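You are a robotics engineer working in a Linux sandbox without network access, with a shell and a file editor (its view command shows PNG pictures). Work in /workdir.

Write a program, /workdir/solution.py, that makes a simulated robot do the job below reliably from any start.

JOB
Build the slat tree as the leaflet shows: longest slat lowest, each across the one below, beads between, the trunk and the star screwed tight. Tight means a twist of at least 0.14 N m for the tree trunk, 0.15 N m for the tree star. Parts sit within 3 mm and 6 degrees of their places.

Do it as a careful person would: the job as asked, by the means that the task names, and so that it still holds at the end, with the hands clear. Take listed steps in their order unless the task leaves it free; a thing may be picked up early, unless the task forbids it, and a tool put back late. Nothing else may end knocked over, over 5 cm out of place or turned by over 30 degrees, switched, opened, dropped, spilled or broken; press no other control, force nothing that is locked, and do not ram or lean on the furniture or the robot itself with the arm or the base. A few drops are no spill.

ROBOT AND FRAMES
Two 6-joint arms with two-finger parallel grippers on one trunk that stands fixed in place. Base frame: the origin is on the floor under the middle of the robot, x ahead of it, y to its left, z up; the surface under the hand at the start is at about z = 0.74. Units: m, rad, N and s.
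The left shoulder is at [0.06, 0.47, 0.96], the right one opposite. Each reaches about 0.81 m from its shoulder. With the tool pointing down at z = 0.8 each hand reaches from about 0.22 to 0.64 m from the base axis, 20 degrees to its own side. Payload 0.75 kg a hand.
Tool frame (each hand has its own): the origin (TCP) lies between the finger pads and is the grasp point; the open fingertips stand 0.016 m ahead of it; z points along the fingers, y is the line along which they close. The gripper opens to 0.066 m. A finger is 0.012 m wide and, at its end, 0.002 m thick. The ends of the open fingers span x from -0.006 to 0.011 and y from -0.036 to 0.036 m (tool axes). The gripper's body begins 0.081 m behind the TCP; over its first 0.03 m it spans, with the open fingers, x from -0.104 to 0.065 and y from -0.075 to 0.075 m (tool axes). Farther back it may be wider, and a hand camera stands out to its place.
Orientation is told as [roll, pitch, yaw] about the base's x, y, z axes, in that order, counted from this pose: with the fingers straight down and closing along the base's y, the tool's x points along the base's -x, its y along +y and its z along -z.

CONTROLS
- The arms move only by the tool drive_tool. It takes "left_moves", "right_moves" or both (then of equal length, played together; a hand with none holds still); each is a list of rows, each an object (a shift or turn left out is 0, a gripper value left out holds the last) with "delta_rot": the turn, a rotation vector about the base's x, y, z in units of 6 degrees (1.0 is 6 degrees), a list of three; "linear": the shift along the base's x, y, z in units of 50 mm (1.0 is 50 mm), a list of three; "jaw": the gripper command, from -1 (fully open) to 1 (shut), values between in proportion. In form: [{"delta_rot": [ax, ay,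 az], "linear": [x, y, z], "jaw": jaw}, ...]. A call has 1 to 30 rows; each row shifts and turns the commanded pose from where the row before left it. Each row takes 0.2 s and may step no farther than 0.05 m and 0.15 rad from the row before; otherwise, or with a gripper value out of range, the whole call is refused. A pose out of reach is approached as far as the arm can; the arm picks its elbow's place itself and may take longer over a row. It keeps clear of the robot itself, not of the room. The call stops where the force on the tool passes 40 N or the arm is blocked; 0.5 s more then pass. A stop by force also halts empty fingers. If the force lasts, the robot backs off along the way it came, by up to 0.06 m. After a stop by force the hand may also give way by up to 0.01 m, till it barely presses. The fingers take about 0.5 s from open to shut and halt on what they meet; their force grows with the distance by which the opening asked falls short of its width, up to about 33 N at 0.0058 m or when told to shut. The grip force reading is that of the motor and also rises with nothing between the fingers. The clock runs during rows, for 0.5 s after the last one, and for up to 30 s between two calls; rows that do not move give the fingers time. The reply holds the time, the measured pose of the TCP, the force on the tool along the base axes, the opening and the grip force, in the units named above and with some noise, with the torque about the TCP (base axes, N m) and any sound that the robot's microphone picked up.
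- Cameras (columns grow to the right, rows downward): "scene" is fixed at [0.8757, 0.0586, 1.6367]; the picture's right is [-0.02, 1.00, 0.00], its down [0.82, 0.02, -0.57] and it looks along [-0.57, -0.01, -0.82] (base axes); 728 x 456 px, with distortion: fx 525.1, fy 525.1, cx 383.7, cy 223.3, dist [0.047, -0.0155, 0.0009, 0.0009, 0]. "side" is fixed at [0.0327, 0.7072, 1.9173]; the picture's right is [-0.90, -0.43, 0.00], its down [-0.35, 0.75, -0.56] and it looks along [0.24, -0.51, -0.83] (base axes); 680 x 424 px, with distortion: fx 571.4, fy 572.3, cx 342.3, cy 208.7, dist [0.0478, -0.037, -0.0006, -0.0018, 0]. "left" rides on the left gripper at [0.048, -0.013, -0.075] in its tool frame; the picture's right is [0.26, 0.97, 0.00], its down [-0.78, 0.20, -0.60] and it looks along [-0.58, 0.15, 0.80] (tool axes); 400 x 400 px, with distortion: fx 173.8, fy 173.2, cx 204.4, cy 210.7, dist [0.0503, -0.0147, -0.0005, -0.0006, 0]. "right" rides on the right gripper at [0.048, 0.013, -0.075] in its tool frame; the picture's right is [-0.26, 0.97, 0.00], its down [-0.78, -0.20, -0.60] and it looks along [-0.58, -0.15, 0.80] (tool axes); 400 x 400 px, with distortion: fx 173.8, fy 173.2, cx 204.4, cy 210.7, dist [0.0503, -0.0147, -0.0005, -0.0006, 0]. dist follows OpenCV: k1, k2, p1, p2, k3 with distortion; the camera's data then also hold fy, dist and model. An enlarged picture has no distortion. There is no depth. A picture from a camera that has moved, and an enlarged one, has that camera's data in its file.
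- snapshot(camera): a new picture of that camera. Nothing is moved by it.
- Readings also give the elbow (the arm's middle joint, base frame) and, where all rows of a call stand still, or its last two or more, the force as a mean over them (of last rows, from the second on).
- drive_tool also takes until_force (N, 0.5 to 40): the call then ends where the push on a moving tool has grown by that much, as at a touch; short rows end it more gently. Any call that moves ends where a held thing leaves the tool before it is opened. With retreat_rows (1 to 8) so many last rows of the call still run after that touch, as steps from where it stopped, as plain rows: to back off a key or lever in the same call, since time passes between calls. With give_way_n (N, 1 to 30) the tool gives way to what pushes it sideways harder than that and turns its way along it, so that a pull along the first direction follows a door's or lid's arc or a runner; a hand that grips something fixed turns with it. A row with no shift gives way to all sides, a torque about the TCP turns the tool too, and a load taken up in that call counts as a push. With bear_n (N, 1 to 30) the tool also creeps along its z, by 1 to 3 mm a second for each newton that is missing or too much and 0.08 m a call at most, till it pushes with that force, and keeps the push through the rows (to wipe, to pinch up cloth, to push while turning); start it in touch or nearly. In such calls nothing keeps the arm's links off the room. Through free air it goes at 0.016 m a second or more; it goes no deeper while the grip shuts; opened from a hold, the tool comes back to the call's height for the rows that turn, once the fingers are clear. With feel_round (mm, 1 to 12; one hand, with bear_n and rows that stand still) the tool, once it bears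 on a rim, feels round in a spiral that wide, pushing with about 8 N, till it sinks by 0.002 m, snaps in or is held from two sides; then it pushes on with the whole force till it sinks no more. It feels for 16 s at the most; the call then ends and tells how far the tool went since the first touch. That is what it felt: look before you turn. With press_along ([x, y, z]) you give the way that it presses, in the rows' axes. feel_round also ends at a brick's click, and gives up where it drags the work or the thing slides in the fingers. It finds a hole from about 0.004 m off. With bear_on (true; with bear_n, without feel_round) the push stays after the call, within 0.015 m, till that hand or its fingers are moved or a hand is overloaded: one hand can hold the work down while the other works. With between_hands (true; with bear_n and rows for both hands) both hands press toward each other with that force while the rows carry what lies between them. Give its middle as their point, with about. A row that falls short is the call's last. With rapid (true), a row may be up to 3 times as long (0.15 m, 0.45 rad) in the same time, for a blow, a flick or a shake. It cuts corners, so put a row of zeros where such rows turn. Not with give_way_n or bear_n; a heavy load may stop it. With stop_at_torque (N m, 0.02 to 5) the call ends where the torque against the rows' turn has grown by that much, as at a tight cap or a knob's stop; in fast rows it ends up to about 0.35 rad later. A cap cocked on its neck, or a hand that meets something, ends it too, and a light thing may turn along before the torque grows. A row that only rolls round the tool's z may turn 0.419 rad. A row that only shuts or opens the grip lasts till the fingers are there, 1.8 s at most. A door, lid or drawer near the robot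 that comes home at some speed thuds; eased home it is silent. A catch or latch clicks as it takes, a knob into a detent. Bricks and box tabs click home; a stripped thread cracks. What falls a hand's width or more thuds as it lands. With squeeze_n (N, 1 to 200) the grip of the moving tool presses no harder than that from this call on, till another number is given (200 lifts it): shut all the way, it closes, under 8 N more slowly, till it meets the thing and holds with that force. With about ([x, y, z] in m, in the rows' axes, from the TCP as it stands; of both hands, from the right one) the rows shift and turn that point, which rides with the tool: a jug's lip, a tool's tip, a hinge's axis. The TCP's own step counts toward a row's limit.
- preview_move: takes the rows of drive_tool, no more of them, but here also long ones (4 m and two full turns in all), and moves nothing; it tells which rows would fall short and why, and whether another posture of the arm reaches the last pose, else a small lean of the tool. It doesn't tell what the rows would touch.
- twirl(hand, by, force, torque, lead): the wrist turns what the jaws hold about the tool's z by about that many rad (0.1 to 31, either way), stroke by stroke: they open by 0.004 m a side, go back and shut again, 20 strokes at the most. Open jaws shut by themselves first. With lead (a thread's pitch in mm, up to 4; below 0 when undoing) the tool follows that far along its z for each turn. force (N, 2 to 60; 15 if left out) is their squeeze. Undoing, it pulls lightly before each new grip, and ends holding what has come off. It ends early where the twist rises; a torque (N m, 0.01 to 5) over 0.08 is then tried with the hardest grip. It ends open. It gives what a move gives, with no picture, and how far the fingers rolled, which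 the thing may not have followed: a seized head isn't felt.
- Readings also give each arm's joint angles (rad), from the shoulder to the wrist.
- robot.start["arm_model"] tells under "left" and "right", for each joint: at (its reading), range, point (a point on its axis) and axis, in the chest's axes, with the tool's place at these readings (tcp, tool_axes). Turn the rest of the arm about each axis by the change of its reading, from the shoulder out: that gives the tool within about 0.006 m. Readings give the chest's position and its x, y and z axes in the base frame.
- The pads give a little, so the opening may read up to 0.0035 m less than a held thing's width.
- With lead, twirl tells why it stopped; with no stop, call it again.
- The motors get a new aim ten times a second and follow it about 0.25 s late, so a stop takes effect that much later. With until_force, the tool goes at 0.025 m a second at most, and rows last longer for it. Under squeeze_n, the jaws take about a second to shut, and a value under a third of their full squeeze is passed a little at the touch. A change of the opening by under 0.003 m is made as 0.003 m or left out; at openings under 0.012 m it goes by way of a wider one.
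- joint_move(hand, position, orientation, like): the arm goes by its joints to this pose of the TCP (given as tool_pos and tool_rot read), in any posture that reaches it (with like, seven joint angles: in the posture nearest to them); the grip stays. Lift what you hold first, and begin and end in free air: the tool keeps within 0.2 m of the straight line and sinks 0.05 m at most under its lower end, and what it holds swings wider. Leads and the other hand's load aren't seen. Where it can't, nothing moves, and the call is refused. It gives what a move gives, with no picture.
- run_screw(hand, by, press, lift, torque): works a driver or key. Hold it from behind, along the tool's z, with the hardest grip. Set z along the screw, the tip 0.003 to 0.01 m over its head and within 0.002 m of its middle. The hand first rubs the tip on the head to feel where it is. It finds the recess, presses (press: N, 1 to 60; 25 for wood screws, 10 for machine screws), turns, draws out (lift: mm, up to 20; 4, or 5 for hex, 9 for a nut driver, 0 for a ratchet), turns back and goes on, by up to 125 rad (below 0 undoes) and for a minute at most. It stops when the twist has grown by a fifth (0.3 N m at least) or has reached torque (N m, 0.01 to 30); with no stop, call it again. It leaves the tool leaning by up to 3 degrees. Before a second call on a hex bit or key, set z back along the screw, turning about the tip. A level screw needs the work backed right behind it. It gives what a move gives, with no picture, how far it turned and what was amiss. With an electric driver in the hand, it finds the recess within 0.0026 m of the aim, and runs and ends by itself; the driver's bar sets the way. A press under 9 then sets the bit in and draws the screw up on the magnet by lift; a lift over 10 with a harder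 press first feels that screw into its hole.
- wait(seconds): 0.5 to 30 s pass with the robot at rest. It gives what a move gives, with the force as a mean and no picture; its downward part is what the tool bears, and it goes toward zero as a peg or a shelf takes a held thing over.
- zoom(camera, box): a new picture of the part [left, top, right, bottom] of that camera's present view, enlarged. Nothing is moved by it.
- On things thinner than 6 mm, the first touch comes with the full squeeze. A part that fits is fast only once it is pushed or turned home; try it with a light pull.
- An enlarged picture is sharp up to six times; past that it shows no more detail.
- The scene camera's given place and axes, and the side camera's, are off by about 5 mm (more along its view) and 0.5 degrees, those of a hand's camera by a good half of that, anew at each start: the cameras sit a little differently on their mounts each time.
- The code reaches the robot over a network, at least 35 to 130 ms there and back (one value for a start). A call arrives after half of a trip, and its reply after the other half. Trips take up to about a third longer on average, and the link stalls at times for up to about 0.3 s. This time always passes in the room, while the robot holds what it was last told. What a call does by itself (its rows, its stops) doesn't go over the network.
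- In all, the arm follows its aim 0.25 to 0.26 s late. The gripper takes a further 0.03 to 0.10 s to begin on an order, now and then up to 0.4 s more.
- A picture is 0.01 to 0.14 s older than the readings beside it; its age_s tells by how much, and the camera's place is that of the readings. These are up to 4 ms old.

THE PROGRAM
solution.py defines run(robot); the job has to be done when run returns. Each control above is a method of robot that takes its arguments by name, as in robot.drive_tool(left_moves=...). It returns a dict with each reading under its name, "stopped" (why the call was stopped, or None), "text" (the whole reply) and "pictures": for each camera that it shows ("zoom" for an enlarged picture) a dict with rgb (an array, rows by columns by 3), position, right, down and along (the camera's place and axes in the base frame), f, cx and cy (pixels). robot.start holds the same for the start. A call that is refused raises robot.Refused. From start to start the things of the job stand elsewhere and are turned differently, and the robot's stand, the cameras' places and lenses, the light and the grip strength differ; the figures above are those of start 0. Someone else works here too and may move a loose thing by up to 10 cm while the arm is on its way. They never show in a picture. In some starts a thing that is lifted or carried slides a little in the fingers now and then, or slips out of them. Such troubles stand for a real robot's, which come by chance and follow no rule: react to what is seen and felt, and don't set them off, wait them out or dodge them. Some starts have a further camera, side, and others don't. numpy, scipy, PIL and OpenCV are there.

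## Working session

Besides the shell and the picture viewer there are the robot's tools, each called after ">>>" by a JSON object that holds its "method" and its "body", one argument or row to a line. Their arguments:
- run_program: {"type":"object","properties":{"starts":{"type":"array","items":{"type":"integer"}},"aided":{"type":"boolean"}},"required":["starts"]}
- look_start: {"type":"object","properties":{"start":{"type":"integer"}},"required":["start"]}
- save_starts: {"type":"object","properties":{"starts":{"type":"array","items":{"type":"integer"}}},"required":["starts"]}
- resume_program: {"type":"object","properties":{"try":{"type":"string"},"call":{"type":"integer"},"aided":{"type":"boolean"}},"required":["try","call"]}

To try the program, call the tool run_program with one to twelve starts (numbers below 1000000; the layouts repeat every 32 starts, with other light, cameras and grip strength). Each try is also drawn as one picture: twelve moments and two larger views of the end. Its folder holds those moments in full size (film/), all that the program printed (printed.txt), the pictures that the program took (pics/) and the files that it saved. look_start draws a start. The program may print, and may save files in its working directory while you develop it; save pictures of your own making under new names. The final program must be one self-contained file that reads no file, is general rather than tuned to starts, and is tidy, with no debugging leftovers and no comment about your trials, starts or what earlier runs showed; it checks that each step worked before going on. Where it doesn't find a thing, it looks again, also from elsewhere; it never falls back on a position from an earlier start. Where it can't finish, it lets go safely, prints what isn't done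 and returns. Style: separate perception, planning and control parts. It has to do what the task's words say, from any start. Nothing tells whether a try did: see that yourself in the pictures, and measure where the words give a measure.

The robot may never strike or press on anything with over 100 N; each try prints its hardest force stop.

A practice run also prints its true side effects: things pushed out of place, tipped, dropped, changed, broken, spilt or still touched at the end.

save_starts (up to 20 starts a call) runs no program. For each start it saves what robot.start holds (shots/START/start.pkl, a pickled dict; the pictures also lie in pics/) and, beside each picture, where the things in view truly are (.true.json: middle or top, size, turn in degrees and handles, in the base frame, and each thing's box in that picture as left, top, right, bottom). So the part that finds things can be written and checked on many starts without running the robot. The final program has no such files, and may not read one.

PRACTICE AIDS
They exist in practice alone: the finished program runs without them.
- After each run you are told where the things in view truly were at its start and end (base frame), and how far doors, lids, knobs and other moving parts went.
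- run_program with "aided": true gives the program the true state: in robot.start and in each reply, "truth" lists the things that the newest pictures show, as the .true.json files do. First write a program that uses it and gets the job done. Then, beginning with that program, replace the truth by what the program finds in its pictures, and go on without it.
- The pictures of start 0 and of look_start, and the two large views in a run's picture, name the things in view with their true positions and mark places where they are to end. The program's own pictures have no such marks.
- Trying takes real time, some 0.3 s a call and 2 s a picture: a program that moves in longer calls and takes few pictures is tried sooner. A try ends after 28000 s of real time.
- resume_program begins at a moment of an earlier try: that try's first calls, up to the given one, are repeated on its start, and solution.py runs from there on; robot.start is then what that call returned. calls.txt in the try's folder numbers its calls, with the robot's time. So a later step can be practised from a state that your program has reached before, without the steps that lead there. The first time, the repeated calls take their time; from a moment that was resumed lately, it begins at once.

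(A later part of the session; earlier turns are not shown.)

```bash
cd /workdir; cat src/32_filter* src/34_hand*
```

```text
# ======================================================================================
# Perception, 2: the filter
# ======================================================================================


def spread(flat=0.0, yaw=0.0, rise=0.0, tilt=0.0):
    """Standard deviations of a twist; flat and rise in mm, yaw and tilt in degrees."""
    return np.array([flat * MM, flat * MM, rise * MM, tilt * DEG, tilt * DEG, yaw * DEG])


class Trace:
    """A visible stretch of one piece's outline in one view, and where the picture has it."""

    def __init__(self, thing, piece, points, normals, landmark):
        every = max(1, len(points) // (30 if landmark else 70))
        self.thing, self.piece, self.points, self.normals, self.landmark = thing, piece, points[::every], normals[::every], landmark
        self.blur = self.targets = self.found = self.reach = None

    def linearise(self, view, camera_twists):
        """Pixels of the points, and how they move along their normals with the filter's errors."""
        points = carry(self.thing.pose(), self.points)
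        slopes = np.einsum('ni,nij->nj', self.normals, view.slopes(points))
        twists = self.thing.twists(camera_twists.shape[1]) - camera_twists
        return view.pixels(points), np.c_[slopes, np.cross(points, slopes)], twists

    def scale(self, view):
        """Pixels per metre."""
        return view.lens.focal[0] / norm(carry(self.thing.pose(), self.points.mean(0)) - view.camera.place())

    def noise(self, view):
        """An edge's error in pixels: the picture's own, and the model's tenth of a millimetre."""
        faint = 1.0 if self.piece.paint in ('green', 'red', 'yellow') else 2.0
        return faint * np.hypot(0.35, 0.1 * MM * self.scale(view))

    def misses(self, view):
        return ((view.pixels(carry(self.thing.pose(), self.points)) - self.targets) * self.normals).sum(1)


class Sighting:
    """How much of a thing's outline a view should show, and which share of that it does.

    Straight edges fit wherever a long thing is along its length, so there a landmark has to fit too: an end or the hole.
    """

    def __init__(self, view, thing, traces):
        slides = not thing.mounted() if thing.kind == 'slat' else thing.kind == 'trunk' and thing.held()
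        self.points, self.ends, self.merit, matched, landmarks = 0, 0, 0, 0, []
        for trace in traces:
            good = trace.found & (np.abs(trace.misses(view)) < 1.2 + 1.2 * trace.noise(view) + trace.blur)
            self.merit += 2 * good.sum() - len(good)
            if trace.landmark and len(good) >= 6 and (slides or (thing.kind == 'bead' and not thing.mounted())):
                landmarks.append(good.mean() > 0.35)
            if not isinstance(trace.piece, Mouth):
                too_thin = trace.piece.girth < min(8 * MM, 4.5 / trace.scale(view))      # so its colour may not show
                self.points += good.sum() + (~good).sum() * (0.25 if too_thin else 1)
                self.ends += trace.landmark and good.mean() >= 0.5
                matched += good.sum()
        self.share = min(matched / max(self.points, 1), 0.5 if landmarks and not any(landmarks) else 1)
        self.missing = self.points >= 8 and self.share < 0.6
        self.seen = self.points >= 8 and not self.missing and (any(landmarks) or not slides)
        self.amiss = self.missing or not all(landmarks)


def verdict(sightings):
    """1 where a view bears out a group of things on the whole, -1 where it doesn't, 0 where it can't tell."""
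    return int(np.sign(sum(sighting.points * (int(sighting.seen) - int(sighting.missing)) for sighting in sightings)))


def convincing(before, after):
    """Whether a fit with more slack is so good that a group of things must have moved. Glare can feign less."""
    share = sum(sighting.points * sighting.share for sighting in after) / max(1, sum(sighting.points for sighting in after))
    gain = sum(sighting.merit for sighting in after) - sum(sighting.merit for sighting in before)
    return verdict(after) > 0 and gain > 0 and share > (0.8 if verdict(before) > 0 else 0.7)


class Filter:
    """An iterated Kalman filter over the poses of all frames, measured by outline edges."""

    def __init__(self):
        self.nodes, self.things, self.hands = [], [], []
        self.covariance = np.zeros((0, 0))
        self.random = np.random.default_rng(0)

    def allot(self, deviations):
        size = len(self.covariance)
        self.covariance = np.pad(self.covariance, (0, len(deviations)))
        columns = np.arange(size, size + len(deviations))
        self.covariance[columns, columns] = np.square(deviations)
        return columns

    def enter(self, node):
        self.nodes.append(node)
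        if isinstance(node, Thing):
            self.things.append(node)
        return node

    def forget(self, thing):
        self.nodes.remove(thing)
        self.things.remove(thing)
        first, count = thing.columns[0], len(thing.columns)
        self.covariance = np.delete(np.delete(self.covariance, thing.columns, 0), thing.columns, 1)
        for node in self.nodes:
            if node.columns[0] > first:
                node.columns = node.columns - count

    def family(self, thing):
        """A thing and all that rides on it."""
        return [thing] + [member for child in self.things if child.parent is thing for member in self.family(child)]

    def loosen(self, node, deviations):
        twists = adjoint(node.pivot()) * deviations
        self.covariance[np.ix_(node.columns, node.columns)] += twists @ twists.T

    def state(self):
        return [node.value() for node in self.nodes], self.covariance.copy()

    def restore(self, state):
        values, self.covariance = state
        self.apply(values, np.zeros(len(self.covariance)))

    def reset(self, node, local, parent, deviations):
        """Puts a frame somewhere anew, with no memory of what was known about it."""
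        node.local, node.parent = local, parent
        self.covariance[node.columns] = 0
        self.covariance[:, node.columns] = 0
        self.loosen(node, deviations)

    def sight(self, thing, camera):
        """Takes a thing's place as read off a picture, so that it shares that camera's errors."""
        size, pose = len(self.covariance), thing.pose()
        ray, twists = pose[:3, 3] - camera.place(), camera.twists(size)
        moves = twists[:3] + np.cross(twists[3:].T, pose[:3, 3]).T
        moves -= np.outer(ray / ray[2], moves[2])
        change = np.eye(size)
        change[thing.columns] = np.vstack([pose[:3, :3].T @ moves, np.outer(pose[2, :3], twists[5])])
        self.covariance = change @ self.covariance @ change.T

    def doubt(self, node, other, point):
        """The level direction in which the place of one frame against another is least certain."""
        size = len(self.covariance)
        twists = node.twists(size) - other.twists(size)
        moves = (twists[:3] + np.cross(twists[3:].T, point).T)[:2]
        return np.r_[np.linalg.eigh(moves @ self.covariance @ moves.T)[1][:, 1], 0]

    def apply(self, values, error):
        for node, value in zip(self.nodes, values):
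            node.assign(value, error[node.columns])

    def hidden(self, view, points, paints, owners):
        """Which points lie behind something, or before their own colour. Owners are (thing, piece) and rows."""
        eye, result = view.camera.place(), np.zeros(len(points), bool)
        for thing in self.things + [finger for hand in self.hands for finger in hand.fingers]:
            pose, margin = thing.pose(), (1.5 if thing.kind == 'finger' else 0.7) * MM
            gaps = ray_gaps(eye, points, carry(pose, [solid.middle for solid in thing.solids]))[0]
            for solid, gap in zip(thing.solids, gaps.T):
                near = (gap < solid.radius + 2 * margin) & ~result
                for owner, piece, rows in owners:
                    if owner is thing and (piece is solid or not isinstance(piece, Solid)):
                        near[rows] = False
                rows = np.flatnonzero(near)
                if len(rows):
                    enters, leaves = ray_spans(eye, points[rows], pose, solid, margin)
                    behind = (paints[rows] == solid.paint) & (solid.paint != 'stone')
                    result[rows[(enters < leaves) & (leaves > 0) & ((enters < 1) | behind)]] = True
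        enters, leaves = ray_spans(eye, points, np.eye(4), DECK, 2 * MM)
        return result | ((enters < leaves) & (leaves > 0) & (enters < 1)) | self.behind_arms(view.camera, points)

    def behind_arms(self, camera, points):
        result = np.zeros(len(points), bool)
        for hand in self.hands:
            if camera.parent is not hand.tool:
                balls = hand.body_balls(hand.arm.read)
                gaps, along = ray_gaps(camera.place(), points, balls[:, :3])
                result |= ((gaps < balls[:, 3]) & (along < 1)).any(1)
        return result

    def traces(self, view, things):
        """The stretches of the things' outlines that a view should show."""
        traces = []
        for thing in things:
            eye = carry(inverse(thing.pose()), view.camera.place())
            for piece in thing.shape:
                points, normals = outline(view, thing, piece) if piece.paint else ([], [])
                if len(points):
                    stretches = piece.stretches(points, eye, norm(eye - piece.middle) / view.lens.focal[0])
                    traces += [Trace(thing, piece, points[mask], normals[mask], landmark) for mask, landmark in stretches if mask.any()]
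        if not traces:
            return []
        ends = np.cumsum([len(trace.points) for trace in traces])
        owners = [(trace.thing, trace.piece, slice(end - len(trace.points), end)) for trace, end in zip(traces, ends)]
        points = np.concatenate([carry(trace.thing.pose(), trace.points) for trace in traces])
        paints = np.concatenate([np.full(len(trace.points), trace.piece.paint) for trace in traces])
        keep = ~self.hidden(view, points, paints, owners)
        for trace, (_, _, rows) in zip(traces, owners):
            trace.points, trace.normals = trace.points[keep[rows]], trace.normals[keep[rows]]
        traces = [trace for trace in traces if len(trace.points) >= 3]
        for trace in traces:
            eye = carry(inverse(trace.thing.pose()), view.camera.place())
            trace.blur = trace.scale(view) * trace.piece.blur(trace.points, eye) if isinstance(trace.piece, Plank) else 0.0
        return traces

    def search(self, view, things):
        """The error, among many likely ones, that lays the outlines best on the picture's colours."""
        size = len(self.covariance)
        traces = [trace for trace in self.traces(view, things) if trace.piece.paint in View.TINTS]
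        if not traces:
            return np.zeros(size)
        camera_twists, probes = view.camera.twists(size), []
        for trace in traces:
            every = max(1, len(trace.points) // 14)
            points = carry(trace.thing.pose(), trace.points[::every])
            slopes = view.slopes(points)
            moves = np.concatenate([slopes, np.cross(points[:, None], slopes)], -1)
            pixels = view.pixels(points)
            probes.append((trace, pixels, trace.normals[::every], moves, trace.thing.twists(size) - camera_twists))
        values, vectors = np.linalg.eigh(self.covariance)
        root = vectors * np.sqrt(np.maximum(values, 0))
        modes = np.concatenate([(moves @ (twists @ root)).reshape(-1, size) for *_, moves, twists in probes])
        variances, directions = np.linalg.eigh(2 * modes.T @ modes / len(modes))      # in pixels squared
        count = min(int((variances > 1).sum()), 8)
        if variances[-1] < 4:
            return np.zeros(size)
        basis, best, width = root @ directions[:, -count:], np.zeros(count), 1.3
        for _ in range(4):
            blur = float(np.clip(0.2 * width * np.sqrt(variances[-1]), 1.0, 12.0))
            maps = {paint: cv2.GaussianBlur(view.maps[paint], (0, 0), blur) for paint in {t.piece.paint for t in traces}}
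            tries = best + width * self.random.standard_normal((900, count))
            tries[0], tries[1] = best, 0
            score = -0.1 * (tries ** 2).sum(1)
            for trace, pixels, normals, moves, twists in probes:
                moved = pixels + np.einsum('nij,sj->sni', moves @ (twists @ basis), tries)
                image = maps[trace.piece.paint]
                contrast = sample(image, moved - blur * normals) - sample(image, moved + 1.5 * blur * normals)
                score += contrast.sum(1)
            best, width = tries[score.argmax()], 0.45 * width
        return basis @ best

    def fit(self, view, things, start):
        """Moves the estimate to the picture's edges. Gives the new covariance and the sightings."""
        size, values = len(self.covariance), [node.value() for node in self.nodes]
        error, covariance = start, self.covariance
        for step in range(6):
            self.apply(values, error)
            traces, camera_twists = self.traces(view, things), view.camera.twists(size)
            for trace in traces:
                pixels, rows, twists = trace.linearise(view, camera_twists)
                deviation = np.sqrt(np.maximum(((rows @ (twists @ covariance @ twists.T)) * rows).sum(1), 0))
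                trace.reach = np.clip(2.5 * deviation + max(2.0, 5 - step) + trace.blur, 0, 10 + view.lens.focal[0] / 40)
                offset, trace.found = view.find_edges(trace.piece.paint, pixels, trace.normals, trace.reach)
                trace.targets = pixels + trace.normals * offset[:, None]
            for _ in range(2):
                information, pull = self.normal_equations(view, traces, max(0.0, 1 - step / 4))
                covariance = np.linalg.solve(np.eye(size) + self.covariance @ information, self.covariance)
                error = covariance @ (information @ error - pull)
                self.apply(values, error)
        sightings = {thing: Sighting(view, thing, [trace for trace in traces if trace.thing is thing]) for thing in things}
        return (covariance + covariance.T) / 2, sightings

    def normal_equations(self, view, traces, caution):
        size = len(self.covariance)
        information, pull, camera_twists = np.zeros((size, size)), np.zeros(size), view.camera.twists(size)
        for trace in traces:
            if trace.found.sum() < 3:
                continue
            pixels, rows, twists = trace.linearise(view, camera_twists)
            misses = ((pixels - trace.targets) * trace.normals).sum(1)
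            noise = trace.noise(view)
            vagueness = np.hypot(noise, trace.blur) + caution * 0.25 * trace.reach
            weights = trace.found / (1 + (misses / (1.5 * vagueness + caution * 0.125 * trace.reach)) ** 2) ** 2 / vagueness ** 2
            weights *= min(0.5, 20 / len(weights))
            # An outline may also look evenly too thick or too thin; that is estimated and dropped.
            total, leverage = weights.sum() + 1 / noise ** 2, weights @ rows
            information += twists.T @ (rows.T @ (rows * weights[:, None]) - np.outer(leverage, leverage) / total) @ twists
            pull += twists.T @ (rows.T @ (weights * misses) - leverage * (weights @ misses) / total)
        return information, pull

    def trial(self, view, thing):
        """How well a thing could be fitted to a view, and its pose then. Changes nothing."""
        state = self.state()
        sighting, local = self.fit(view, [thing], np.zeros(len(self.covariance)))[1][thing], thing.local
        self.restore(state)
        return sighting, local

    def update(self, view, things):
        """Takes in a view. Things that it doesn't show where they should be have no say."""
        state, sightings, things = self.state(), {}, list(things)
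        while things:
            covariance, found = self.fit(view, things, self.search(view, things))
            sightings.update(found)
            doubtful = [thing for thing in things if found[thing].points and found[thing].share < 0.6]
            if not doubtful:
                self.covariance = covariance
                break
            self.restore(state)
            worst = min(found[thing].share for thing in doubtful)
            things = [thing for thing in things if thing not in doubtful or found[thing].share > max(0.4, worst)]
        return sightings


class HandModel:
    """What is known of one hand: the arm's errors, the tool, its camera and its fingers."""

    PLAY = spread(0.5, 0.15, 0.5, 0.15)     # what the arm's model leaves unexplained

    def __init__(self, world, name, start):
        chest = frame(start['chest position'], np.array(start['chest axes'], float).T)
        model = start['arm_model'][name]
        self.world, self.name, self.gap = world, name, FULL_GAP
        self.side = 1 if name == 'left' else -1
        self.chain = Chain(model, chest)
        self.arm = world.enter(ArmNode(world.allot(ArmNode.SPREAD), self.chain))
        self.tool = world.enter(Node(world.allot(self.PLAY), np.eye(4), self.arm))
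        self.fingers = [Thing('finger', finger_shape(side), None, np.eye(4), self.tool) for side in (-1, 1)]
        self.reading = None
        self.take_reply(start)
        picture = start['pictures'][name]
        mount = inverse(self.reading) @ given_pose(picture)
        self.camera = world.enter(Camera(name, world.allot(spread(2.5, 0.4, 3.5, 0.4)), mount, self.tool, picture))

    def take_reply(self, reply):
        axes = Rotation.from_euler('xyz', reply[self.name + '_tool_rot']).as_matrix() @ POINTING_DOWN
        self.take_reading(frame(reply[self.name + '_tool_pos'], axes))
        self.gap = reply[self.name + '_finger_gap']
        for side, finger in zip((-1, 1), self.fingers):
            finger.local = frame((0, side * self.gap / 2, 0))

    def take_reading(self, reading):
        """The farther the tool has gone, the less is left of what was learnt about its play."""
        if self.reading is not None:
            step = inverse(self.reading) @ reading
            way = max(0.0, norm(step[:3, 3]) + 0.15 * norm(turn_vector(step[:3, :3])) - 0.7 * MM)
            kept, columns = np.exp(-way / 0.12), self.tool.columns
            play = self.tool.local
            self.tool.local = frame(kept * play[:3, 3], turn(kept * turn_vector(play[:3, :3])))
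            self.world.covariance[columns] *= kept
            self.world.covariance[:, columns] *= kept
            self.world.loosen(self.tool, self.PLAY * np.sqrt(1 - kept ** 2))
        self.reading, self.arm.read = reading, self.chain.joints(reading)

    def body_balls(self, q):
        """Balls (x, y, z, radius) that fill the arm and the hand without its fingers."""
        elbow, wrist, _, _ = self.chain.links(q)
        share = np.linspace(0, 1, 7)[:, None]
        links = np.vstack([self.chain.shoulder + share * (elbow - self.chain.shoulder), elbow + share * (wrist - elbow)])
        return np.vstack([np.c_[links, np.full(len(links), 45 * MM)], carry_balls(self.arm.true_pose(q), PALM_BALLS)])

    def pose(self):
        return self.tool.pose()

    def joints_for(self, pose):
        return self.arm.joints_for(pose @ inverse(self.tool.local))

    def azimuth(self, point):
        return float(np.arctan2(point[1] - self.chain.shoulder[1], point[0] - self.chain.shoulder[0]))

    def distance(self, point):
        return norm((point - self.chain.shoulder)[:2])

    def load(self):
        return next((thing for thing in self.world.things if thing.parent is self.tool), None)

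    def other(self):
        return next(hand for hand in self.world.hands if hand is not self)
```

```bash
cd /workdir; cat src/36_scene* src/50_control*
```

```text
# ======================================================================================
# Perception, 3: finding the kit's parts
# ======================================================================================

SHAPES = {'bead': bead_shape, 'base': base_shape, 'trunk': trunk_shape, 'star': star_shape, 'holder': holder_shape}
ZONE = np.array([[0.13, -0.42], [0.80, 0.42]])      # the part of the room that is searched
ON_TABLE = spread(3, 5, 0.1, 0.05)
IN_POCKET = spread(1.5, 15, 0.3, 0.7)
ON_PIN = spread(0.3, 10, 1.5, 0.7)
ASTRAY = spread(3, 12, 1, 1)
SLID = np.r_[np.array([3, 0.3, 3]) * MM, np.array([0.5, 8.0, 0.5]) * DEG]       # between the pads, in tool axes
# A part that lies on its side, its underside facing along x.
ON_SIDE = {'bead': frame((BEAD_HEIGHT / 2, 0, BEAD_RADIUS), turn_y(-90 * DEG)),
           'trunk': frame((93 * MM, 0, 15 * MM), turn_y(-94 * DEG)),
           'star': frame((33 * MM, 0, 11 * MM), turn_y(-95 * DEG) @ turn_z(90 * DEG))}


class Blob:
    """A patch of one colour, laid on a level: its middle, length, width and direction."""

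    def __init__(self, view, contour, z):
        pixels = contour[:, 0].astype(float)
        middle, sides, angle = cv2.minAreaRect(view.on_level(pixels, z)[:, :2].astype(np.float32) / MM)
        self.middle = np.array(middle) * MM
        ray = np.r_[self.middle, z] - view.camera.place()
        self.pixel = norm(ray) / view.lens.focal[0]
        self.length, self.width = max(sides) * MM + self.pixel, min(sides) * MM + self.pixel
        self.yaw = angle * DEG + (np.pi / 2 if sides[1] > sides[0] else 0)
        self.smear = ray[:2] / max(-ray[2], 0.01)     # how far a unit of height is thrown along the level
        self.whole = view.lens.shows(pixels, 2).all()

    def smear_along(self, yaw):
        return abs(self.smear @ [np.cos(yaw), np.sin(yaw)])


def blobs(view, mask, z):
    contours = cv2.findContours(mask.astype(np.uint8), cv2.RETR_EXTERNAL, cv2.CHAIN_APPROX_SIMPLE)[0]
    found = [Blob(view, contour, z) for contour in contours if len(contour) >= 3]
    return [blob for blob in found if blob.whole and norm(blob.smear) < 2
            and (blob.middle > ZONE[0]).all() and (blob.middle < ZONE[1]).all()]


def resting(place, yaw=0.0, rise=0.0):
    return frame((place[0], place[1], TABLE_Z + rise), turn_z(yaw))


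def slat_guesses(view, free):
    for blob in blobs(view, (view.maps['green'] > 0.45) & free, TABLE_Z + SLAT_HEIGHT / 2):
        length = blob.length - 0.7 * SLAT_HEIGHT * blob.smear_along(blob.yaw)
        width = blob.width - SLAT_HEIGHT * blob.smear_along(blob.yaw + np.pi / 2)
        if abs(width - SLAT_WIDTH) < 9 * MM:
            yield [(resting(blob.middle, blob.yaw), ON_TABLE, size) for size in SLAT_LENGTHS
                   if abs(size - 4 * MM - length) < 8 * MM + 0.06 * size]


def bead_guesses(view, free):
    for blob in blobs(view, (view.maps['red'] > 0.5) & free, TABLE_Z + BEAD_HEIGHT / 2):
        if 12 * MM < blob.width < 27 * MM and 16 * MM < blob.length < (27 + 18 * norm(blob.smear)) * MM:
            yield [(resting(blob.middle), ON_TABLE, 0)] + [
                (resting(blob.middle - 3 * MM * blob.smear, yaw) @ ON_SIDE['bead'], spread(3, 15, 0.1), 0) for yaw in np.arange(6) * 30 * DEG]


def base_guesses(view, free):
    """The stone has no colour of its own, so each brass speck is tried as its stud."""
    red, green, blue = np.moveaxis(np.log(view.smooth + 6), -1, 0)
    brass = np.where(red > green - 0.02, np.minimum(green - blue, 3 * (2 * green - red - blue) + 0.2), 0)
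    for blob in blobs(view, (brass > 0.2) & free, TABLE_Z + (BASE_HEIGHT + STUD_TOP) / 2):
        if 3 * MM < blob.width < 13 * MM and blob.length < (14 + 15 * norm(blob.smear)) * MM:
            around = np.r_[blob.middle, TABLE_Z + BASE_HEIGHT] + rings([(35 * MM, 0)], 16)
            if view.paint('stone', view.pixels(around)).mean() > 0.5:
                yield [(resting(blob.middle), ON_TABLE, 0)]


def holder_guesses(view, free):
    """The trunk and the star cut the board's picture, so it is sought as a rectangle, not as a patch."""
    step = 4 * MM
    grid = np.stack(np.meshgrid(*[np.arange(*ends, step) for ends in ZONE.T], indexing='ij'), -1)
    pixels = view.pixels(np.dstack([grid, np.full(grid.shape[:2], TABLE_Z + 10 * MM)]))
    wood = view.paint('wood', pixels) * view.lens.shows(pixels) * sample(free.astype(np.float32), pixels)
    offsets, yaws = np.stack(np.meshgrid(*[np.arange(-26, 27) * step] * 2, indexing='ij'), -1), np.arange(0, np.pi, 6 * DEG)
    scores = []
    for yaw in yaws:
        outside = (np.abs(offsets @ turn_z(yaw)[:2, :2]) - [75 * MM, 30 * MM]).max(-1)
        core, ring = outside < 0, (outside > 8 * MM) & (outside < 22 * MM)
        scores.append(cv2.filter2D(wood, -1, (core / core.sum() - 2 * ring / ring.sum()).astype(np.float32)))
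    k, i, j = np.unravel_index(np.argmax(scores), np.shape(scores))
    if scores[k][i, j] > 0.25:
        yield [(resting(grid[i, j], yaws[k]), spread(5, 5, 0.1, 0.05), 0)]


def best_by_colour(view, pieces, pose, reach, span):
    """Shifts a pose within a reach and turns it within a span, till its solids lie best on their colours."""
    steps = np.arange(-reach, reach + 1 * MM, 4 * MM)
    places = pose[:3, 3] + np.stack(np.meshgrid(steps, steps, [0]), -1).reshape(-1, 3)
    yaws = np.arange(0, span, 5 * DEG)
    scores = np.zeros((len(yaws), len(places)))
    blur = 2.5 * MM * view.lens.focal[0] / norm(pose[:3, 3] - view.camera.place())
    for solid, solid_pose in pieces:
        corners = solid.coarse[np.linspace(0, len(solid.coarse) - 1, 8).astype(int)]
        points = carry(solid_pose, solid.middle + 0.7 * (corners - solid.middle)) - pose[:3, 3]
        paint = cv2.GaussianBlur(view.maps[solid.paint], (0, 0), blur)
        for k, yaw in enumerate(yaws):
            scores[k] += sample(paint, view.pixels(places[:, None] + points @ turn_z(yaw).T)).sum(1)
    k, i = np.unravel_index(scores.argmax(), scores.shape)
    return frame(places[i], turn_z(yaws[k]) @ pose[:3, :3])


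def stray_guesses(view, free, kind):
    """The star or the trunk out of its pocket, standing or lying where there is yellow."""
    solids = SHAPES[kind]()
    for attitude, height in ((np.eye(4), solids[-1].middle[2]), (ON_SIDE[kind], 7 * MM)):
        for blob in blobs(view, (view.maps['yellow'] > 0.4) & free, TABLE_Z + height):
            if (18 * MM < blob.width < 65 * MM and 35 * MM < blob.length < 0.12) if kind == 'star' else blob.length > 8 * blob.width > 0.02:
                middle = resting(blob.middle)
                best = best_by_colour(view, [(solid, middle @ attitude) for solid in solids], middle, 36 * MM, 2 * np.pi)
                yield [(best @ attitude, ASTRAY, 0)]


class Scene:
    """What is known of the room, and the means to learn more from the cameras."""

    def __init__(self, robot, world):
        self.robot, self.world, self.footprints, self.clutter = robot, world, {}, np.zeros((0, 4))
        self.cameras = {hand.name: hand.camera for hand in world.hands}
        self.fixed = [name for name in robot.start['pictures'] if name not in self.cameras]
        for name in self.fixed:
            picture = robot.start['pictures'][name]
            self.cameras[name] = world.enter(Camera(name, world.allot(spread(5, 0.5, 8, 0.5)), given_pose(picture), None, picture))

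    def marks(self):
        """Points of the table on which parts have lain; with too few, also a patch under the hands."""
        marks = list(self.footprints.values())
        return np.vstack(marks if len(marks) > 3 else marks + [[(0.35, -0.2), (0.35, 0.2), (0.42, 0)]])

    def all(self, kind):
        return [thing for thing in self.world.things if thing.kind == kind]

    def loose(self, kind, length=0.0):
        """The things of a kind that lie about, the best confirmed first."""
        return sorted((thing for thing in self.all(kind) if thing.length == length and thing.parent is None),
                      key=lambda thing: -thing.credit)

    def snapshot(self, name):
        return View(self.cameras[name], self.robot.snapshot(camera=name)['pictures'][name])

    def close_up(self, name, point, radius):
        """An enlarged view of a ball, or None where that camera doesn't face it."""
        camera = self.cameras[name]
        seen = carry(inverse(camera.pose()), point)
        middle = camera.lens.pixels(seen)
        if seen[2] < 0.03 or not camera.lens.shows(middle, 8):
            return None
        half = max(radius * camera.lens.focal[0] * norm(seen) / seen[2] ** 2, camera.lens.size.max() / 16)
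        box = np.clip([middle - half, middle + half], 0, camera.lens.size).ravel()
        return View(camera, self.robot.zoom(camera=name, box=box.tolist())['pictures']['zoom'])

    def study(self, view):
        """Fits what is known to a view and tells how well each thing showed."""
        for thing in self.world.things:
            self.world.loosen(thing, spread(0.05, 0.03))
        return self.world.update(view, self.world.things)

    def measure(self, view, *wanted):
        """Studies a view and gives the verdict on each thing with what rides on it.

        The camera's own hand's load, and wanted things with all that they are joined to, get slack if they are amiss.
        """
        if view is None:
            return dict.fromkeys(self.world.things, 0)
        sightings, roots = self.study(view), [thing.root() for thing in wanted]
        for thing in self.world.things:
            family = self.world.family(thing)
            slacks = [SLID / 3, SLID, 3 * SLID] if thing.held() else [ON_PIN] if thing.mounted() else [spread(5, 5)]
            for slack in slacks if thing.root() in roots or (thing.held() and thing.parent is view.camera.parent) else []:
                before = [sightings[member] for member in family]
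                if sightings[thing].amiss or verdict(before) < 0:
                    state = self.world.state()
                    self.world.loosen(thing, slack)
                    again = self.world.update(view, family)
                    if convincing(before, again.values()):
                        sightings.update(again)
                    else:
                        self.world.restore(state)
        return {thing: verdict(sightings[member] for member in self.world.family(thing)) for thing in self.world.things}

    def watch(self, names, point, radius, *wanted):
        """As measure, in enlarged views of the cameras whose way to a point isn't barred by an arm."""
        around, verdicts = point + rings([(radius / 3, -radius / 3), (radius / 3, radius / 3)], 4), [dict.fromkeys(self.world.things, 0)]
        for name in names:
            if self.world.behind_arms(self.cameras[name], around).mean() <= 0.5:
                verdicts.append(self.measure(self.close_up(name, point, radius), *wanted))
        return {thing: max(one[thing] for one in verdicts) or min(one[thing] for one in verdicts) for thing in self.world.things}

    def relocate(self, view, thing, reach):
        """Seeks a thing, with all that rides on it, at any heading within some reach. Tells whether it is there."""
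        family, state = self.world.family(thing), self.world.state()
        pieces = [(solid, member.pose()) for member in family for solid in member.solids if solid.paint != 'stone']
        self.world.reset(thing, best_by_colour(view, pieces, thing.local, reach, np.pi), None, ON_TABLE)
        found = verdict(self.world.update(view, family).values()) > 0
        if not found:
            self.world.restore(state)
        return found

    def take_stock(self, view):
        """Drops loose things that a view doesn't bear out, and adds those that it shows anew."""
        sightings = self.study(view)
        for thing, sighting in sightings.items():
            if sighting.seen:
                thing.credit = min(thing.credit + 1, 3)
                thing.witnesses.add(view.camera)
                if len(thing.witnesses) > 1 and thing.parent is None:
                    self.footprints[thing] = thing.balls()[:, :2]
            elif sighting.missing:
                gone = sighting.share < 0.25 and view.camera in thing.witnesses
                thing.credit -= 2 if gone or len(thing.witnesses) < 2 else 0.5
            if thing.credit <= 0 and thing.parent is None and len(self.world.family(thing)) == 1:
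                self.world.forget(thing)
        free = self.unexplained(view, [thing for thing, sighting in sightings.items() if not sighting.missing])
        for kind, guesses in (('holder', holder_guesses), ('base', base_guesses), ('slat', slat_guesses), ('bead', bead_guesses)):
            if kind in ('slat', 'bead') or not any(thing.credit > 1 for thing in self.all(kind)):
                for options in guesses(view, free):
                    self.adopt(view, kind, options, least=0.55 if kind == 'holder' else 0.7)
        for holder in self.loose('holder')[:1]:
            for kind, seat in (('star', STAR_SEAT), ('trunk', TRUNK_SEAT)):
                pockets = [(holder.pose() @ frame((side * POCKET_OFFSET, 0, seat)), IN_POCKET, 0) for side in (-1, 1)]
                if not self.all(kind) and not self.adopt(view, kind, pockets, least=0.55) and holder.credit > 2:
                    any(self.adopt(view, kind, options) for options in stray_guesses(view, free, kind))

    def note_clutter(self, view):
        """Keeps, as balls on the table, whatever has a colour and is no part of the kit."""
        grid = np.stack(np.meshgrid(*[np.arange(*ends, 8 * MM) for ends in ZONE.T], [TABLE_Z + 8 * MM]), -1).reshape(-1, 3)
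        pixels = view.pixels(grid)
        colours = sample(view.smooth, pixels)
        strange = sample(self.unexplained(view, self.world.things).astype(np.float32), pixels) > 0.9
        strange &= view.lens.shows(pixels) & (np.ptp(colours, axis=1) > 0.3 * colours.max(1) + 8)
        self.clutter = np.c_[grid[strange], np.full(strange.sum(), 8 * MM)]

    @staticmethod
    def unexplained(view, things):
        mask = np.ones(view.rgb.shape[:2], np.uint8)
        for thing in things:
            for solid in thing.solids:
                seen = carry(inverse(view.camera.pose()) @ thing.pose(), solid.coarse)
                if seen[:, 2].min() > 0.02:
                    cv2.fillConvexPoly(mask, cv2.convexHull(view.lens.pixels(seen).round().astype(np.int32)), 0)
        return cv2.erode(mask, np.ones((5, 5), np.uint8)) > 0

    def add(self, view, kind, parent, pose, deviations, length):
        shape = slat_shape(length) if kind == 'slat' else SHAPES[kind]()
        thing = self.world.enter(Thing(kind, shape, self.world.allot(np.zeros(6)), pose, parent, length))
        if parent is None:
            self.world.sight(thing, view.camera)
        self.world.loosen(thing, deviations)
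        return thing

    def adopt(self, view, kind, options, parent=None, least=0.7):
        """Tries guesses at one thing, each a pose, its spread and a length. Keeps and gives the best, if any fits."""
        best = None
        for pose, deviations, length in options:
            thing = self.add(view, kind, parent, pose, deviations, length)
            sighting, thing.local = self.world.trial(view, thing)
            share = sighting.share - 0.08 * thing.lying()
            if sighting.points >= 12 and share > least and (kind != 'slat' or thing.mounted() or sighting.ends == 2):
                best, least = (thing.local, deviations, length), share
            self.world.forget(thing)
            if least > 0.92:
                break
        if best is None:
            return None
        thing = self.add(view, kind, parent, *best)
        thing.witnesses.add(view.camera)
        self.world.update(view, [thing])
        return thing


# ======================================================================================
# Control, 1: one arm
# ======================================================================================


class Setback(Exception):
    """Something didn't go as planned. The job looks again and repeats the step."""


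def line(start, end, step):
    """Poses on the straight way between two, without the first, at most a step apart."""
    shift, rotation = end[:3, 3] - start[:3, 3], turn_vector(end[:3, :3] @ start[:3, :3].T)
    count = int(max(1, np.ceil(norm(shift) / step), np.ceil(norm(rotation) / (4 * step))))
    return [frame(start[:3, 3] + k / count * shift, turn(k / count * rotation) @ start[:3, :3]) for k in range(1, count + 1)]


def row(start, end):
    return {'linear': ((end[:3, 3] - start[:3, 3]) / (50 * MM)).tolist(),
            'delta_rot': (turn_vector(end[:3, :3] @ start[:3, :3].T) / (6 * DEG)).tolist()}


STILL = {'linear': [0.0, 0.0, 0.0]}


class Hand(HandModel):
    """Moves one arm. A joint that turns back is first led across the dead band of its friction."""

    SAG = np.array([0, -15, -10, 0, 4, 0]) / 1000
    DRAG = np.array([2.2, 12, 9, 3.5, 5, 2]) / 1000

    def __init__(self, robot, world, name):
        super().__init__(world, name, robot.start)
        self.robot, self.sense = robot, np.zeros(6)
        self.aim = POINTING_DOWN        # the commanded axes
        self.lag = np.zeros(3)          # how far the command lies beyond what the tool presses on
        self.way_out, self.opening = [], FULL_GAP
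        self.twist = 0.0

    def drive(self, rows, **options):
        """Plays rows, and tells whether they ended at a twist that was asked for."""
        for first in range(0, len(rows), 30):
            part = rows[first:first + 30]
            reply = self.robot.drive_tool(**{self.name + '_moves': part}, **options)
            for hand in self.world.hands:
                hand.take_reply(reply)
            self.twist = float(reply[self.name + '_ft_torque'][2])
            for step in part:
                self.aim = turn(6 * DEG * np.array(step.get('delta_rot', (0, 0, 0)))) @ self.aim
            for hand in self.world.hands if reply['stopped'] else ():       # a stop drops both hands' commands
                hand.sense, hand.aim, hand.lag = np.zeros(6), hand.reading[:3, :3], np.zeros(3)
            for hand in self.world.hands:
                load = hand.load()
                if load and hand.gap < 0.4 * HOLDS[load.kind][1]:
                    self.world.forget(load)
                    raise Setback(f'the {load.kind} slipped out of the {hand.name} hand')
            if reply['stopped'] and 'stop_at_torque' in options and 'torque' in reply['stopped']:
                return True
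            if reply['stopped']:
                raise Setback(f'the {self.name} hand was stopped: {reply["stopped"]}')
        return False

    def command(self, q=None):
        """The pose that has to be commanded for the joints to rest at some readings, or where they are."""
        return self.chain.pose((self.arm.read if q is None else q) + self.SAG + self.DRAG * self.sense)

    def follow(self, path):
        """Takes the joints through a list of readings."""
        rows, last, command = [], self.arm.read, self.command()
        for q in path:
            self.sense, last = np.clip(self.sense + (q - last) / 0.0005, -1, 1), q
            for pose in line(command, self.command(q), 0.036):
                rows.append(row(command, pose))
                command = pose
        self.drive(rows + [STILL] * 2)

    def slide(self, *poses, step=10 * MM):
        ends = (self.pose(),) + poses
        self.follow([self.joints_for(pose) for a, b in zip(ends, poses) for pose in line(a, b, step)])

    def swing(self, stops):
        path = []
        for a, b in zip([self.arm.read] + stops, stops):
            count = int(np.ceil(np.abs((b - a) / [0.08, 0.08, 0.08, 0.12, 0.12, 0.12]).max())) + 2
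            path += [a + (b - a) * (1 - np.cos(k / count * np.pi)) / 2 for k in range(1, count + 1)]
        self.follow(path)

    def nudge(self, shift, step=2.5 * MM):
        """A short straight shift. Only the waist is led, since the other joints keep their sense."""
        across = level(self.arm.read[0] + np.pi / 2)
        sideways, lead = shift @ across, np.zeros(3)
        if abs(sideways) < 0.3 * MM:
            shift = shift - sideways * across
        else:
            lead = (np.sign(sideways) - self.sense[0]) * self.DRAG[0] * self.distance(self.tool.place()) * across
            self.sense[0] = np.sign(sideways)
        count, before = int(np.ceil(norm(shift) / step + 1e-6)), self.arm.read
        self.drive([row(np.eye(4), frame(shift / count + (k == 0) * lead)) for k in range(count)] + [STILL] * 2)
        moved = self.arm.read - before
        self.sense[1:] = np.where(np.abs(moved) > 0.004, np.sign(moved), self.sense)[1:]

    def miss(self, pose, point):
        """How far a point that rides with the tool is from where a pose of the tool would have it."""
        return carry(pose, point) - carry(self.pose(), point)

    def sink(self, pose, point=(0, 0, PAD)):
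        """Nudges down to a pose, again where friction holds the arm short of its height."""
        for _ in range(3):
            self.nudge(self.miss(pose, point))
            if self.miss(pose, point)[2] > -1.5 * MM:
                break

    def press(self, shift):
        """Moves the command on against what the tool may touch; the soft joints make that a push."""
        before = self.tool.place()
        self.lag = self.lag + shift
        self.nudge(shift)
        self.lag = self.lag - (self.tool.place() - before)

    def bear(self, depth, slope=0.0):
        """Presses down, and by the slope forward, with the command about so far below the tool."""
        way = slope * unit(self.pose()[:3, 2] * (1, 1, 0)) - UP
        for _ in range(3):
            if abs(depth + self.lag[2]) > 3 * MM:
                self.press(min(depth + self.lag[2], 12 * MM) * way)

    def ease(self):
        lag, self.lag = self.lag, np.zeros(3)
        if norm(lag) > 2 * MM:
            self.nudge(-lag, 5 * MM)

    def grip(self, gap):
        self.drive([{'jaw': float(np.clip(1 - 2 * gap / FULL_GAP, -1, 1))}])

    def holds(self, width):
        """Shuts the fingers and tells whether they met something of that width."""
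        self.grip(0)
        return max(width - 5 * MM, 0.4 * width) < self.gap < width + 2.5 * MM

    def roll(self, angle, step=0.4, **options):
        """Turns the last joint alone; positive is clockwise as the hand sees it."""
        if norm(turn_vector(self.aim @ self.reading[:3, :3].T)) > 5 * DEG:
            self.aim = self.command()[:3, :3]
        count, before = int(np.ceil(abs(angle) / step)), self.arm.read[5]
        stopped = self.drive([{'delta_rot': (self.aim[:, 2] * angle / count / (6 * DEG)).tolist()}] * count + [STILL], **options)
        self.way_out = [pose @ frame(axes=turn_z(self.arm.read[5] - before)) for pose in self.way_out]
        return stopped

    def leave(self):
        """Lets go of all but a load, and backs out into free air by the way noted on coming in."""
        self.ease()
        if self.way_out:
            if not self.load() and self.gap < self.opening - 3 * MM:
                self.grip(self.opening)
            way, self.way_out = self.way_out, []
            self.slide(*way)
```

```bash
cd /workdir; cat src/54_skills*
```

```text
# ======================================================================================
# Control, 2: skills, each guided and checked by the cameras
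# ======================================================================================

IN_HAND = np.r_[np.array([1.0, 0.5, 1.0]) * MM, np.array([0.7, 2.0, 0.7]) * DEG]
HOLDING_DOWN = 24 * MM, -0.3
TIGHT = 0.25        # N m as read, which leaves room for the wrist's friction


class Skills:
    def __init__(self, scene, planner):
        self.scene, self.world, self.planner = scene, scene.world, planner

    def travel(self, hand, pose):
        hand.leave()
        goal = hand.joints_for(pose)
        if np.abs(goal - hand.arm.read).max() > 0.03:
            routes = (Router(self.scene, hand, goal, room).route() for room in (TRAVEL_ROOM, 12 * MM, 7 * MM))
            stops = next(filter(None, routes), None)
            if stops is None:
                raise Setback(f'the {hand.name} hand has no free way')
            hand.swing(stops)

    def make_way(self, body, poses, point):
        """Sends the idle hand out of the way of a body's poses, to where it sees the point."""
        hand, other = body.hand, body.hand.other()
        if not other.way_out and not other.load():
            hand.leave()
            rivals = np.vstack([body.balls(q) for q in [hand.arm.read] + [hand.joints_for(pose) for pose in poses]])
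            self.travel(other, self.planner.standby(other, point, rivals))

    def sight(self, hand, thing, point, radius=30 * MM):
        """Makes sure that a thing is where it is thought to be, by the hand's own camera if that can see it."""
        view = self.scene.snapshot(hand.name)
        verdicts = [self.scene.measure(view, thing)[thing]]
        if radius or verdicts[0] < 1:
            verdicts.append(self.scene.measure(self.scene.close_up(hand.name, point(), radius or 50 * MM), thing)[thing])
        for name in [hand.other().name] + self.scene.fixed:
            if max(verdicts) < 1 and (min(verdicts) == 0 or thing.parent or len(self.world.family(thing)) > 1):
                verdicts.append(self.scene.watch([name], point(), max(radius, 0.6 * thing.length, 60 * MM), thing)[thing])
        if max(verdicts) < 1:
            thing.credit = 0
            self.scene.take_stock(view)
            raise Setback(f'the {thing.kind} is not where it was')

    def approach(self, grasp):
        """Brings the open fingers round a thing."""
        hand, thing = grasp.hand, grasp.thing
        hand.leave()
        hand.grip(grasp.opening)
        self.travel(hand, grasp.pose(grasp.hover))
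        self.sight(hand, thing, lambda: carry(grasp.pose(), (0, 0, PAD)), 30 * MM * (thing.kind in ('base', 'trunk') or thing.lying()))
        hand.way_out, hand.opening = [grasp.pose(grasp.hover)], grasp.opening
        hand.slide(grasp.pose(max(grasp.hover - 15 * MM, 20 * MM)), grasp.pose(20 * MM), step=6 * MM)
        self.sight(hand, thing, lambda: carry(grasp.pose(), (0, 0, PAD)), 0)
        for rise in (10 * MM, 4 * MM, 0):
            hand.sink(grasp.pose(rise))

    def pick(self, grasp):
        hand, thing = grasp.hand, grasp.thing
        self.approach(grasp)
        if not hand.holds(grasp.width):
            raise Setback(f'the fingers missed the {thing.kind}')
        error = hand.miss(grasp.pose(), (0, 0, PAD)) @ hand.pose()[:3, :3] * (1, 0, 1)
        self.world.reset(thing, shifted(grasp.grip, error), hand.tool, IN_HAND)
        lifts = [shifted(hand.pose(), rise * MM * UP) for rise in (45, 30, 18)]
        space = Space(self.scene, Body.of(hand))
        hand.way_out = [next((pose for pose in lifts if space.gaps(hand.joints_for(pose)).min() > 12 * MM),
                             lifts[-1 if thing.kind == 'slat' else 0])]
        hand.leave()
        self.sight(hand, thing, thing.place, max(25 * MM, thing.length / 4, HOLDS[thing.kind][3] / 2))

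    def carry_over(self, hand, target, aside=np.zeros(3)):
        """Brings a load over a target. Gives the tool's pose for each height, and the depth to be had."""
        load = hand.load()
        _, yaw, depth = self.planner.lowering(hand, load, load.local, target, hand.arm.read)
        if yaw is None:
            raise Setback(f'the {load.kind} cannot be brought down as it is held')

        def goal(rise):
            return target.pose(yaw, rise) @ inverse(load.local)

        pose = shifted(goal(HOVER), goal(0)[:3, :3] @ aside * (1, 1, 0))
        if Space(self.scene, Body.of(hand)).cost([goal(HOVER), pose]) == np.inf:
            pose = goal(HOVER)
        self.make_way(Body.of(hand), [pose, goal(0), goal(-depth)], target.point())
        self.travel(hand, pose)
        self.world.loosen(load, SLID / 6)
        hand.way_out, hand.opening = [goal(HOVER)], np.clip(hand.gap + 15 * MM, HOLDS[load.kind][0], FULL_GAP)
        return goal, depth

    def set_down(self, hand, target):
        load = hand.load()
        goal, _ = self.carry_over(hand, target)
        self.scene.measure(self.scene.snapshot(hand.name))
        hand.slide(goal(18 * MM), step=6 * MM)
        if load.kind in ('trunk', 'star'):      # these topple unless they are truly upright
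            self.scene.watch(self.scene.cameras, load.above(HOLDS[load.kind][3] / 2), 0.6 * HOLDS[load.kind][3])
            hand.slide(goal(12 * MM))
        for rise in (8 * MM, 2 * MM):
            hand.sink(goal(rise), load.local[:3, 3])
        hand.press(-(load.place()[2] - target.point()[2] + 3 * MM) * UP)
        self.world.reset(load, resting(load.place(), heading(load.pose())), None, spread(2, 3, 0.1, 0.05))
        hand.grip(hand.opening)
        hand.way_out = [shifted(hand.pose(), (HOLDS[load.kind][3] - HOLDS[load.kind][2] + HOVER) * UP)]
        hand.leave()
        self.sight(hand, load, load.place, 0)

    def line_up(self, hand, goal, target, base):
        """Comes down to just over a pin while all cameras compare it with the load's hole."""
        load, other = hand.load(), hand.other().name
        hand.slide(goal(HOVER), goal(20 * MM), step=6 * MM)
        hand.sink(goal(13 * MM), load.local[:3, 3])
        whole = self.scene.watch([other] + self.scene.fixed, load.place(), max(0.55 * load.length, 30 * MM), base)
        near = self.scene.watch([hand.name], target.point() + 13 * MM * UP, 30 * MM, base)
        if max(whole[load], near[load]) < 1:
            self.sight(hand, load, load.place, 0)
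        hand.sink(goal(8 * MM), load.local[:3, 3])
        self.scene.watch([other], target.point() + 8 * MM * UP, 30 * MM, base)
        hand.sink(goal(4 * MM), load.local[:3, 3])
        for rise in (3 * MM, 2 * MM):
            if norm(hand.miss(goal(0), load.local[:3, 3])[:2]) > 0.7 * MM:
                hand.nudge(hand.miss(goal(rise), load.local[:3, 3]))
        return norm(hand.miss(goal(0), load.local[:3, 3])[:2]) < 1.3 * MM

    def enter(self, hand, target, base, entry):
        """Presses a load gently on its pin, and tells whether it is seen to be over it by the entry."""
        load = hand.load()
        hand.press(-(4 * MM - target.sunk(load)) * UP)
        while target.sunk(load) < entry + 2 * MM and hand.lag[2] > -11 * MM:
            hand.press(-3 * MM * UP)
        self.world.loosen(load, SLID / 3)
        self.world.loosen(base, spread(0.5))
        verdicts = self.scene.watch([hand.name, hand.other().name], target.point(), max(0.45 * load.length, 30 * MM), base)
        if verdicts[load] < 1:
            self.sight(hand, load, load.place, 0)
        return target.sunk(load) > entry and norm((load.place() - target.point())[:2]) < 4 * MM

    def thread(self, hand, target, pin, entry):
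        """Lowers a load's hole over a pin, by the entry at least, and on as far as the hand has room."""
        load, base = hand.load(), pin.root()
        goal, depth = self.carry_over(hand, target, np.array([-15, 22 * hand.side, 0]) * MM)
        self.world.loosen(base, spread(0.5))
        self.sight(hand, pin, lambda: (target.point() + load.place()) / 2, 45 * MM)
        doubt = self.world.doubt(load, pin, target.point())
        for offset in np.array([0, 0, 2.5, -2.5]) * MM:
            target.offset = offset * doubt
            if self.line_up(hand, goal, target, base) and self.enter(hand, target, base, entry):
                break
            hand.ease()
        else:
            raise Setback(f'the {load.kind} does not go over its pin')
        while target.screwed and hand.lag[2] > -8 * MM and target.sunk(load) < 14 * MM:
            hand.press(-3 * MM * UP)
        while target.sunk(load) < depth - 3 * MM:
            before = target.sunk(load)
            hand.press(hand.miss(goal(-min(depth - 1 * MM, before + 20 * MM)), load.local[:3, 3]))
            if target.sunk(load) < before + 3 * MM:
                break

    def hold_down(self, hand, base, yaw, lean):
        """Presses the base on the table so that it cannot turn."""
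        self.make_way(Body(hand, PRESS_GAP), press_approach(base, yaw, lean), base.place())
        hand.leave()
        hand.grip(PRESS_GAP)
        self.travel(hand, press_approach(base, yaw, lean)[0])
        self.sight(hand, base, lambda: base.above(STUD_TOP))
        poses = press_approach(base, yaw, lean)
        hand.way_out, hand.opening = poses[1::-1], 0
        hand.slide(poses[1])
        for pose in poses[2:]:
            hand.sink(pose)
        hand.bear(*HOLDING_DOWN)
        self.world.loosen(base, spread(1))
        self.world.loosen(hand.tool, spread(1, 0.3, 1, 0.3))
        self.sight(hand, base, lambda: base.above(STUD_TOP))
        self.check_hold(hand, base)

    @staticmethod
    def check_hold(hand, base):
        tips = carry(hand.pose(), PRESSING_TIPS) - base.above(BASE_HEIGHT)
        if abs(tips[2]) > 6 * MM or not 18 * MM < norm(tips[:2]) < 42 * MM:
            raise Setback('the fingertips are not on the base')

    def stroke(self, hand, part, end):
        """Turns a gripped part clockwise up to a reading of the wrist, and tells whether it came tight."""
        before, tight = hand.arm.read[5], False
        depth = 10 * MM if part.kind == 'star' else 0       # a push would squeeze the thin rod out of the pads
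        for _ in range(4):
            if tight or hand.arm.read[5] > end - 0.15:
                break
            hand.bear(depth)
            if hand.roll(end - hand.arm.read[5], 0.11, stop_at_torque=0.2) or hand.twist > 0.13:
                hand.other().bear(*HOLDING_DOWN)
                hand.bear(depth)
                tight = any(hand.roll(0.04) or hand.twist >= TIGHT for _ in range(8))
        hand.ease()
        part.local = part.local @ frame(axes=turn_z(before - hand.arm.read[5]))
        return tight

    def regrip(self, grasp, base, period):
        """Opens, winds the wrist back and shuts on the same part again.

        The hand doesn't follow small shifts of the part: staying put draws it back, following would walk the base away.
        """
        hand, part = grasp.hand, grasp.thing
        hand.grip(grasp.opening)
        self.world.loosen(base, spread(1.5, 3))
        self.world.loosen(part, spread(0.1, 3, 0.8, 0.3))
        self.scene.measure(self.scene.snapshot(hand.name), base)
        if hand.arm.read[5] - period > -3:
            hand.roll(-period)
        self.sight(hand, part, part.place, 0)
        miss = part.above(carry(grasp.local, (0, 0, PAD))[2]) - carry(hand.pose(), (0, 0, PAD))
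        miss[:2] *= max(0.0, 1 - 2.5 * MM / (norm(miss[:2]) + 1e-9))
        if norm(miss[:2]) > 0.7 * MM or abs(miss[2]) > 3 * MM:
            hand.nudge(miss)
        if not hand.holds(grasp.width):
            raise Setback(f'the fingers missed the {part.kind}')

    def wrench(self, hand, base, yaw, lean, sweep):
        """One stroke on the trunk's collar, taken from the side. Gives the greatest twist."""
        hand.leave()
        hand.grip(42 * MM)
        self.travel(hand, collar_pose(base, yaw, lean, 0.07))
        self.sight(hand, base, lambda: base.above(BASE_HEIGHT + 20 * MM), 40 * MM)
        hand.way_out, hand.opening = [collar_pose(base, yaw, lean, 0.07)], 44 * MM
        hand.slide(collar_pose(base, yaw, lean, 0.022))
        hand.slide(collar_pose(base, yaw, lean), step=5 * MM)
        if not hand.holds(2 * COLLAR_RADIUS):
            raise Setback("the fingers missed the trunk's collar")
        twists = []
        for k in range(1, int(round(sweep / (6 * DEG))) + 1):
            hand.drive([{'delta_rot': [0, 0, -0.25]}] * 4 + [STILL] * 2)
            hand.way_out = [collar_pose(base, yaw - k * 6 * DEG, lean, 0.07)]
            twists.append(hand.twist)
        hand.leave()
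        self.world.loosen(base, spread(2))
        return float(np.mean(twists[-3:]))
```

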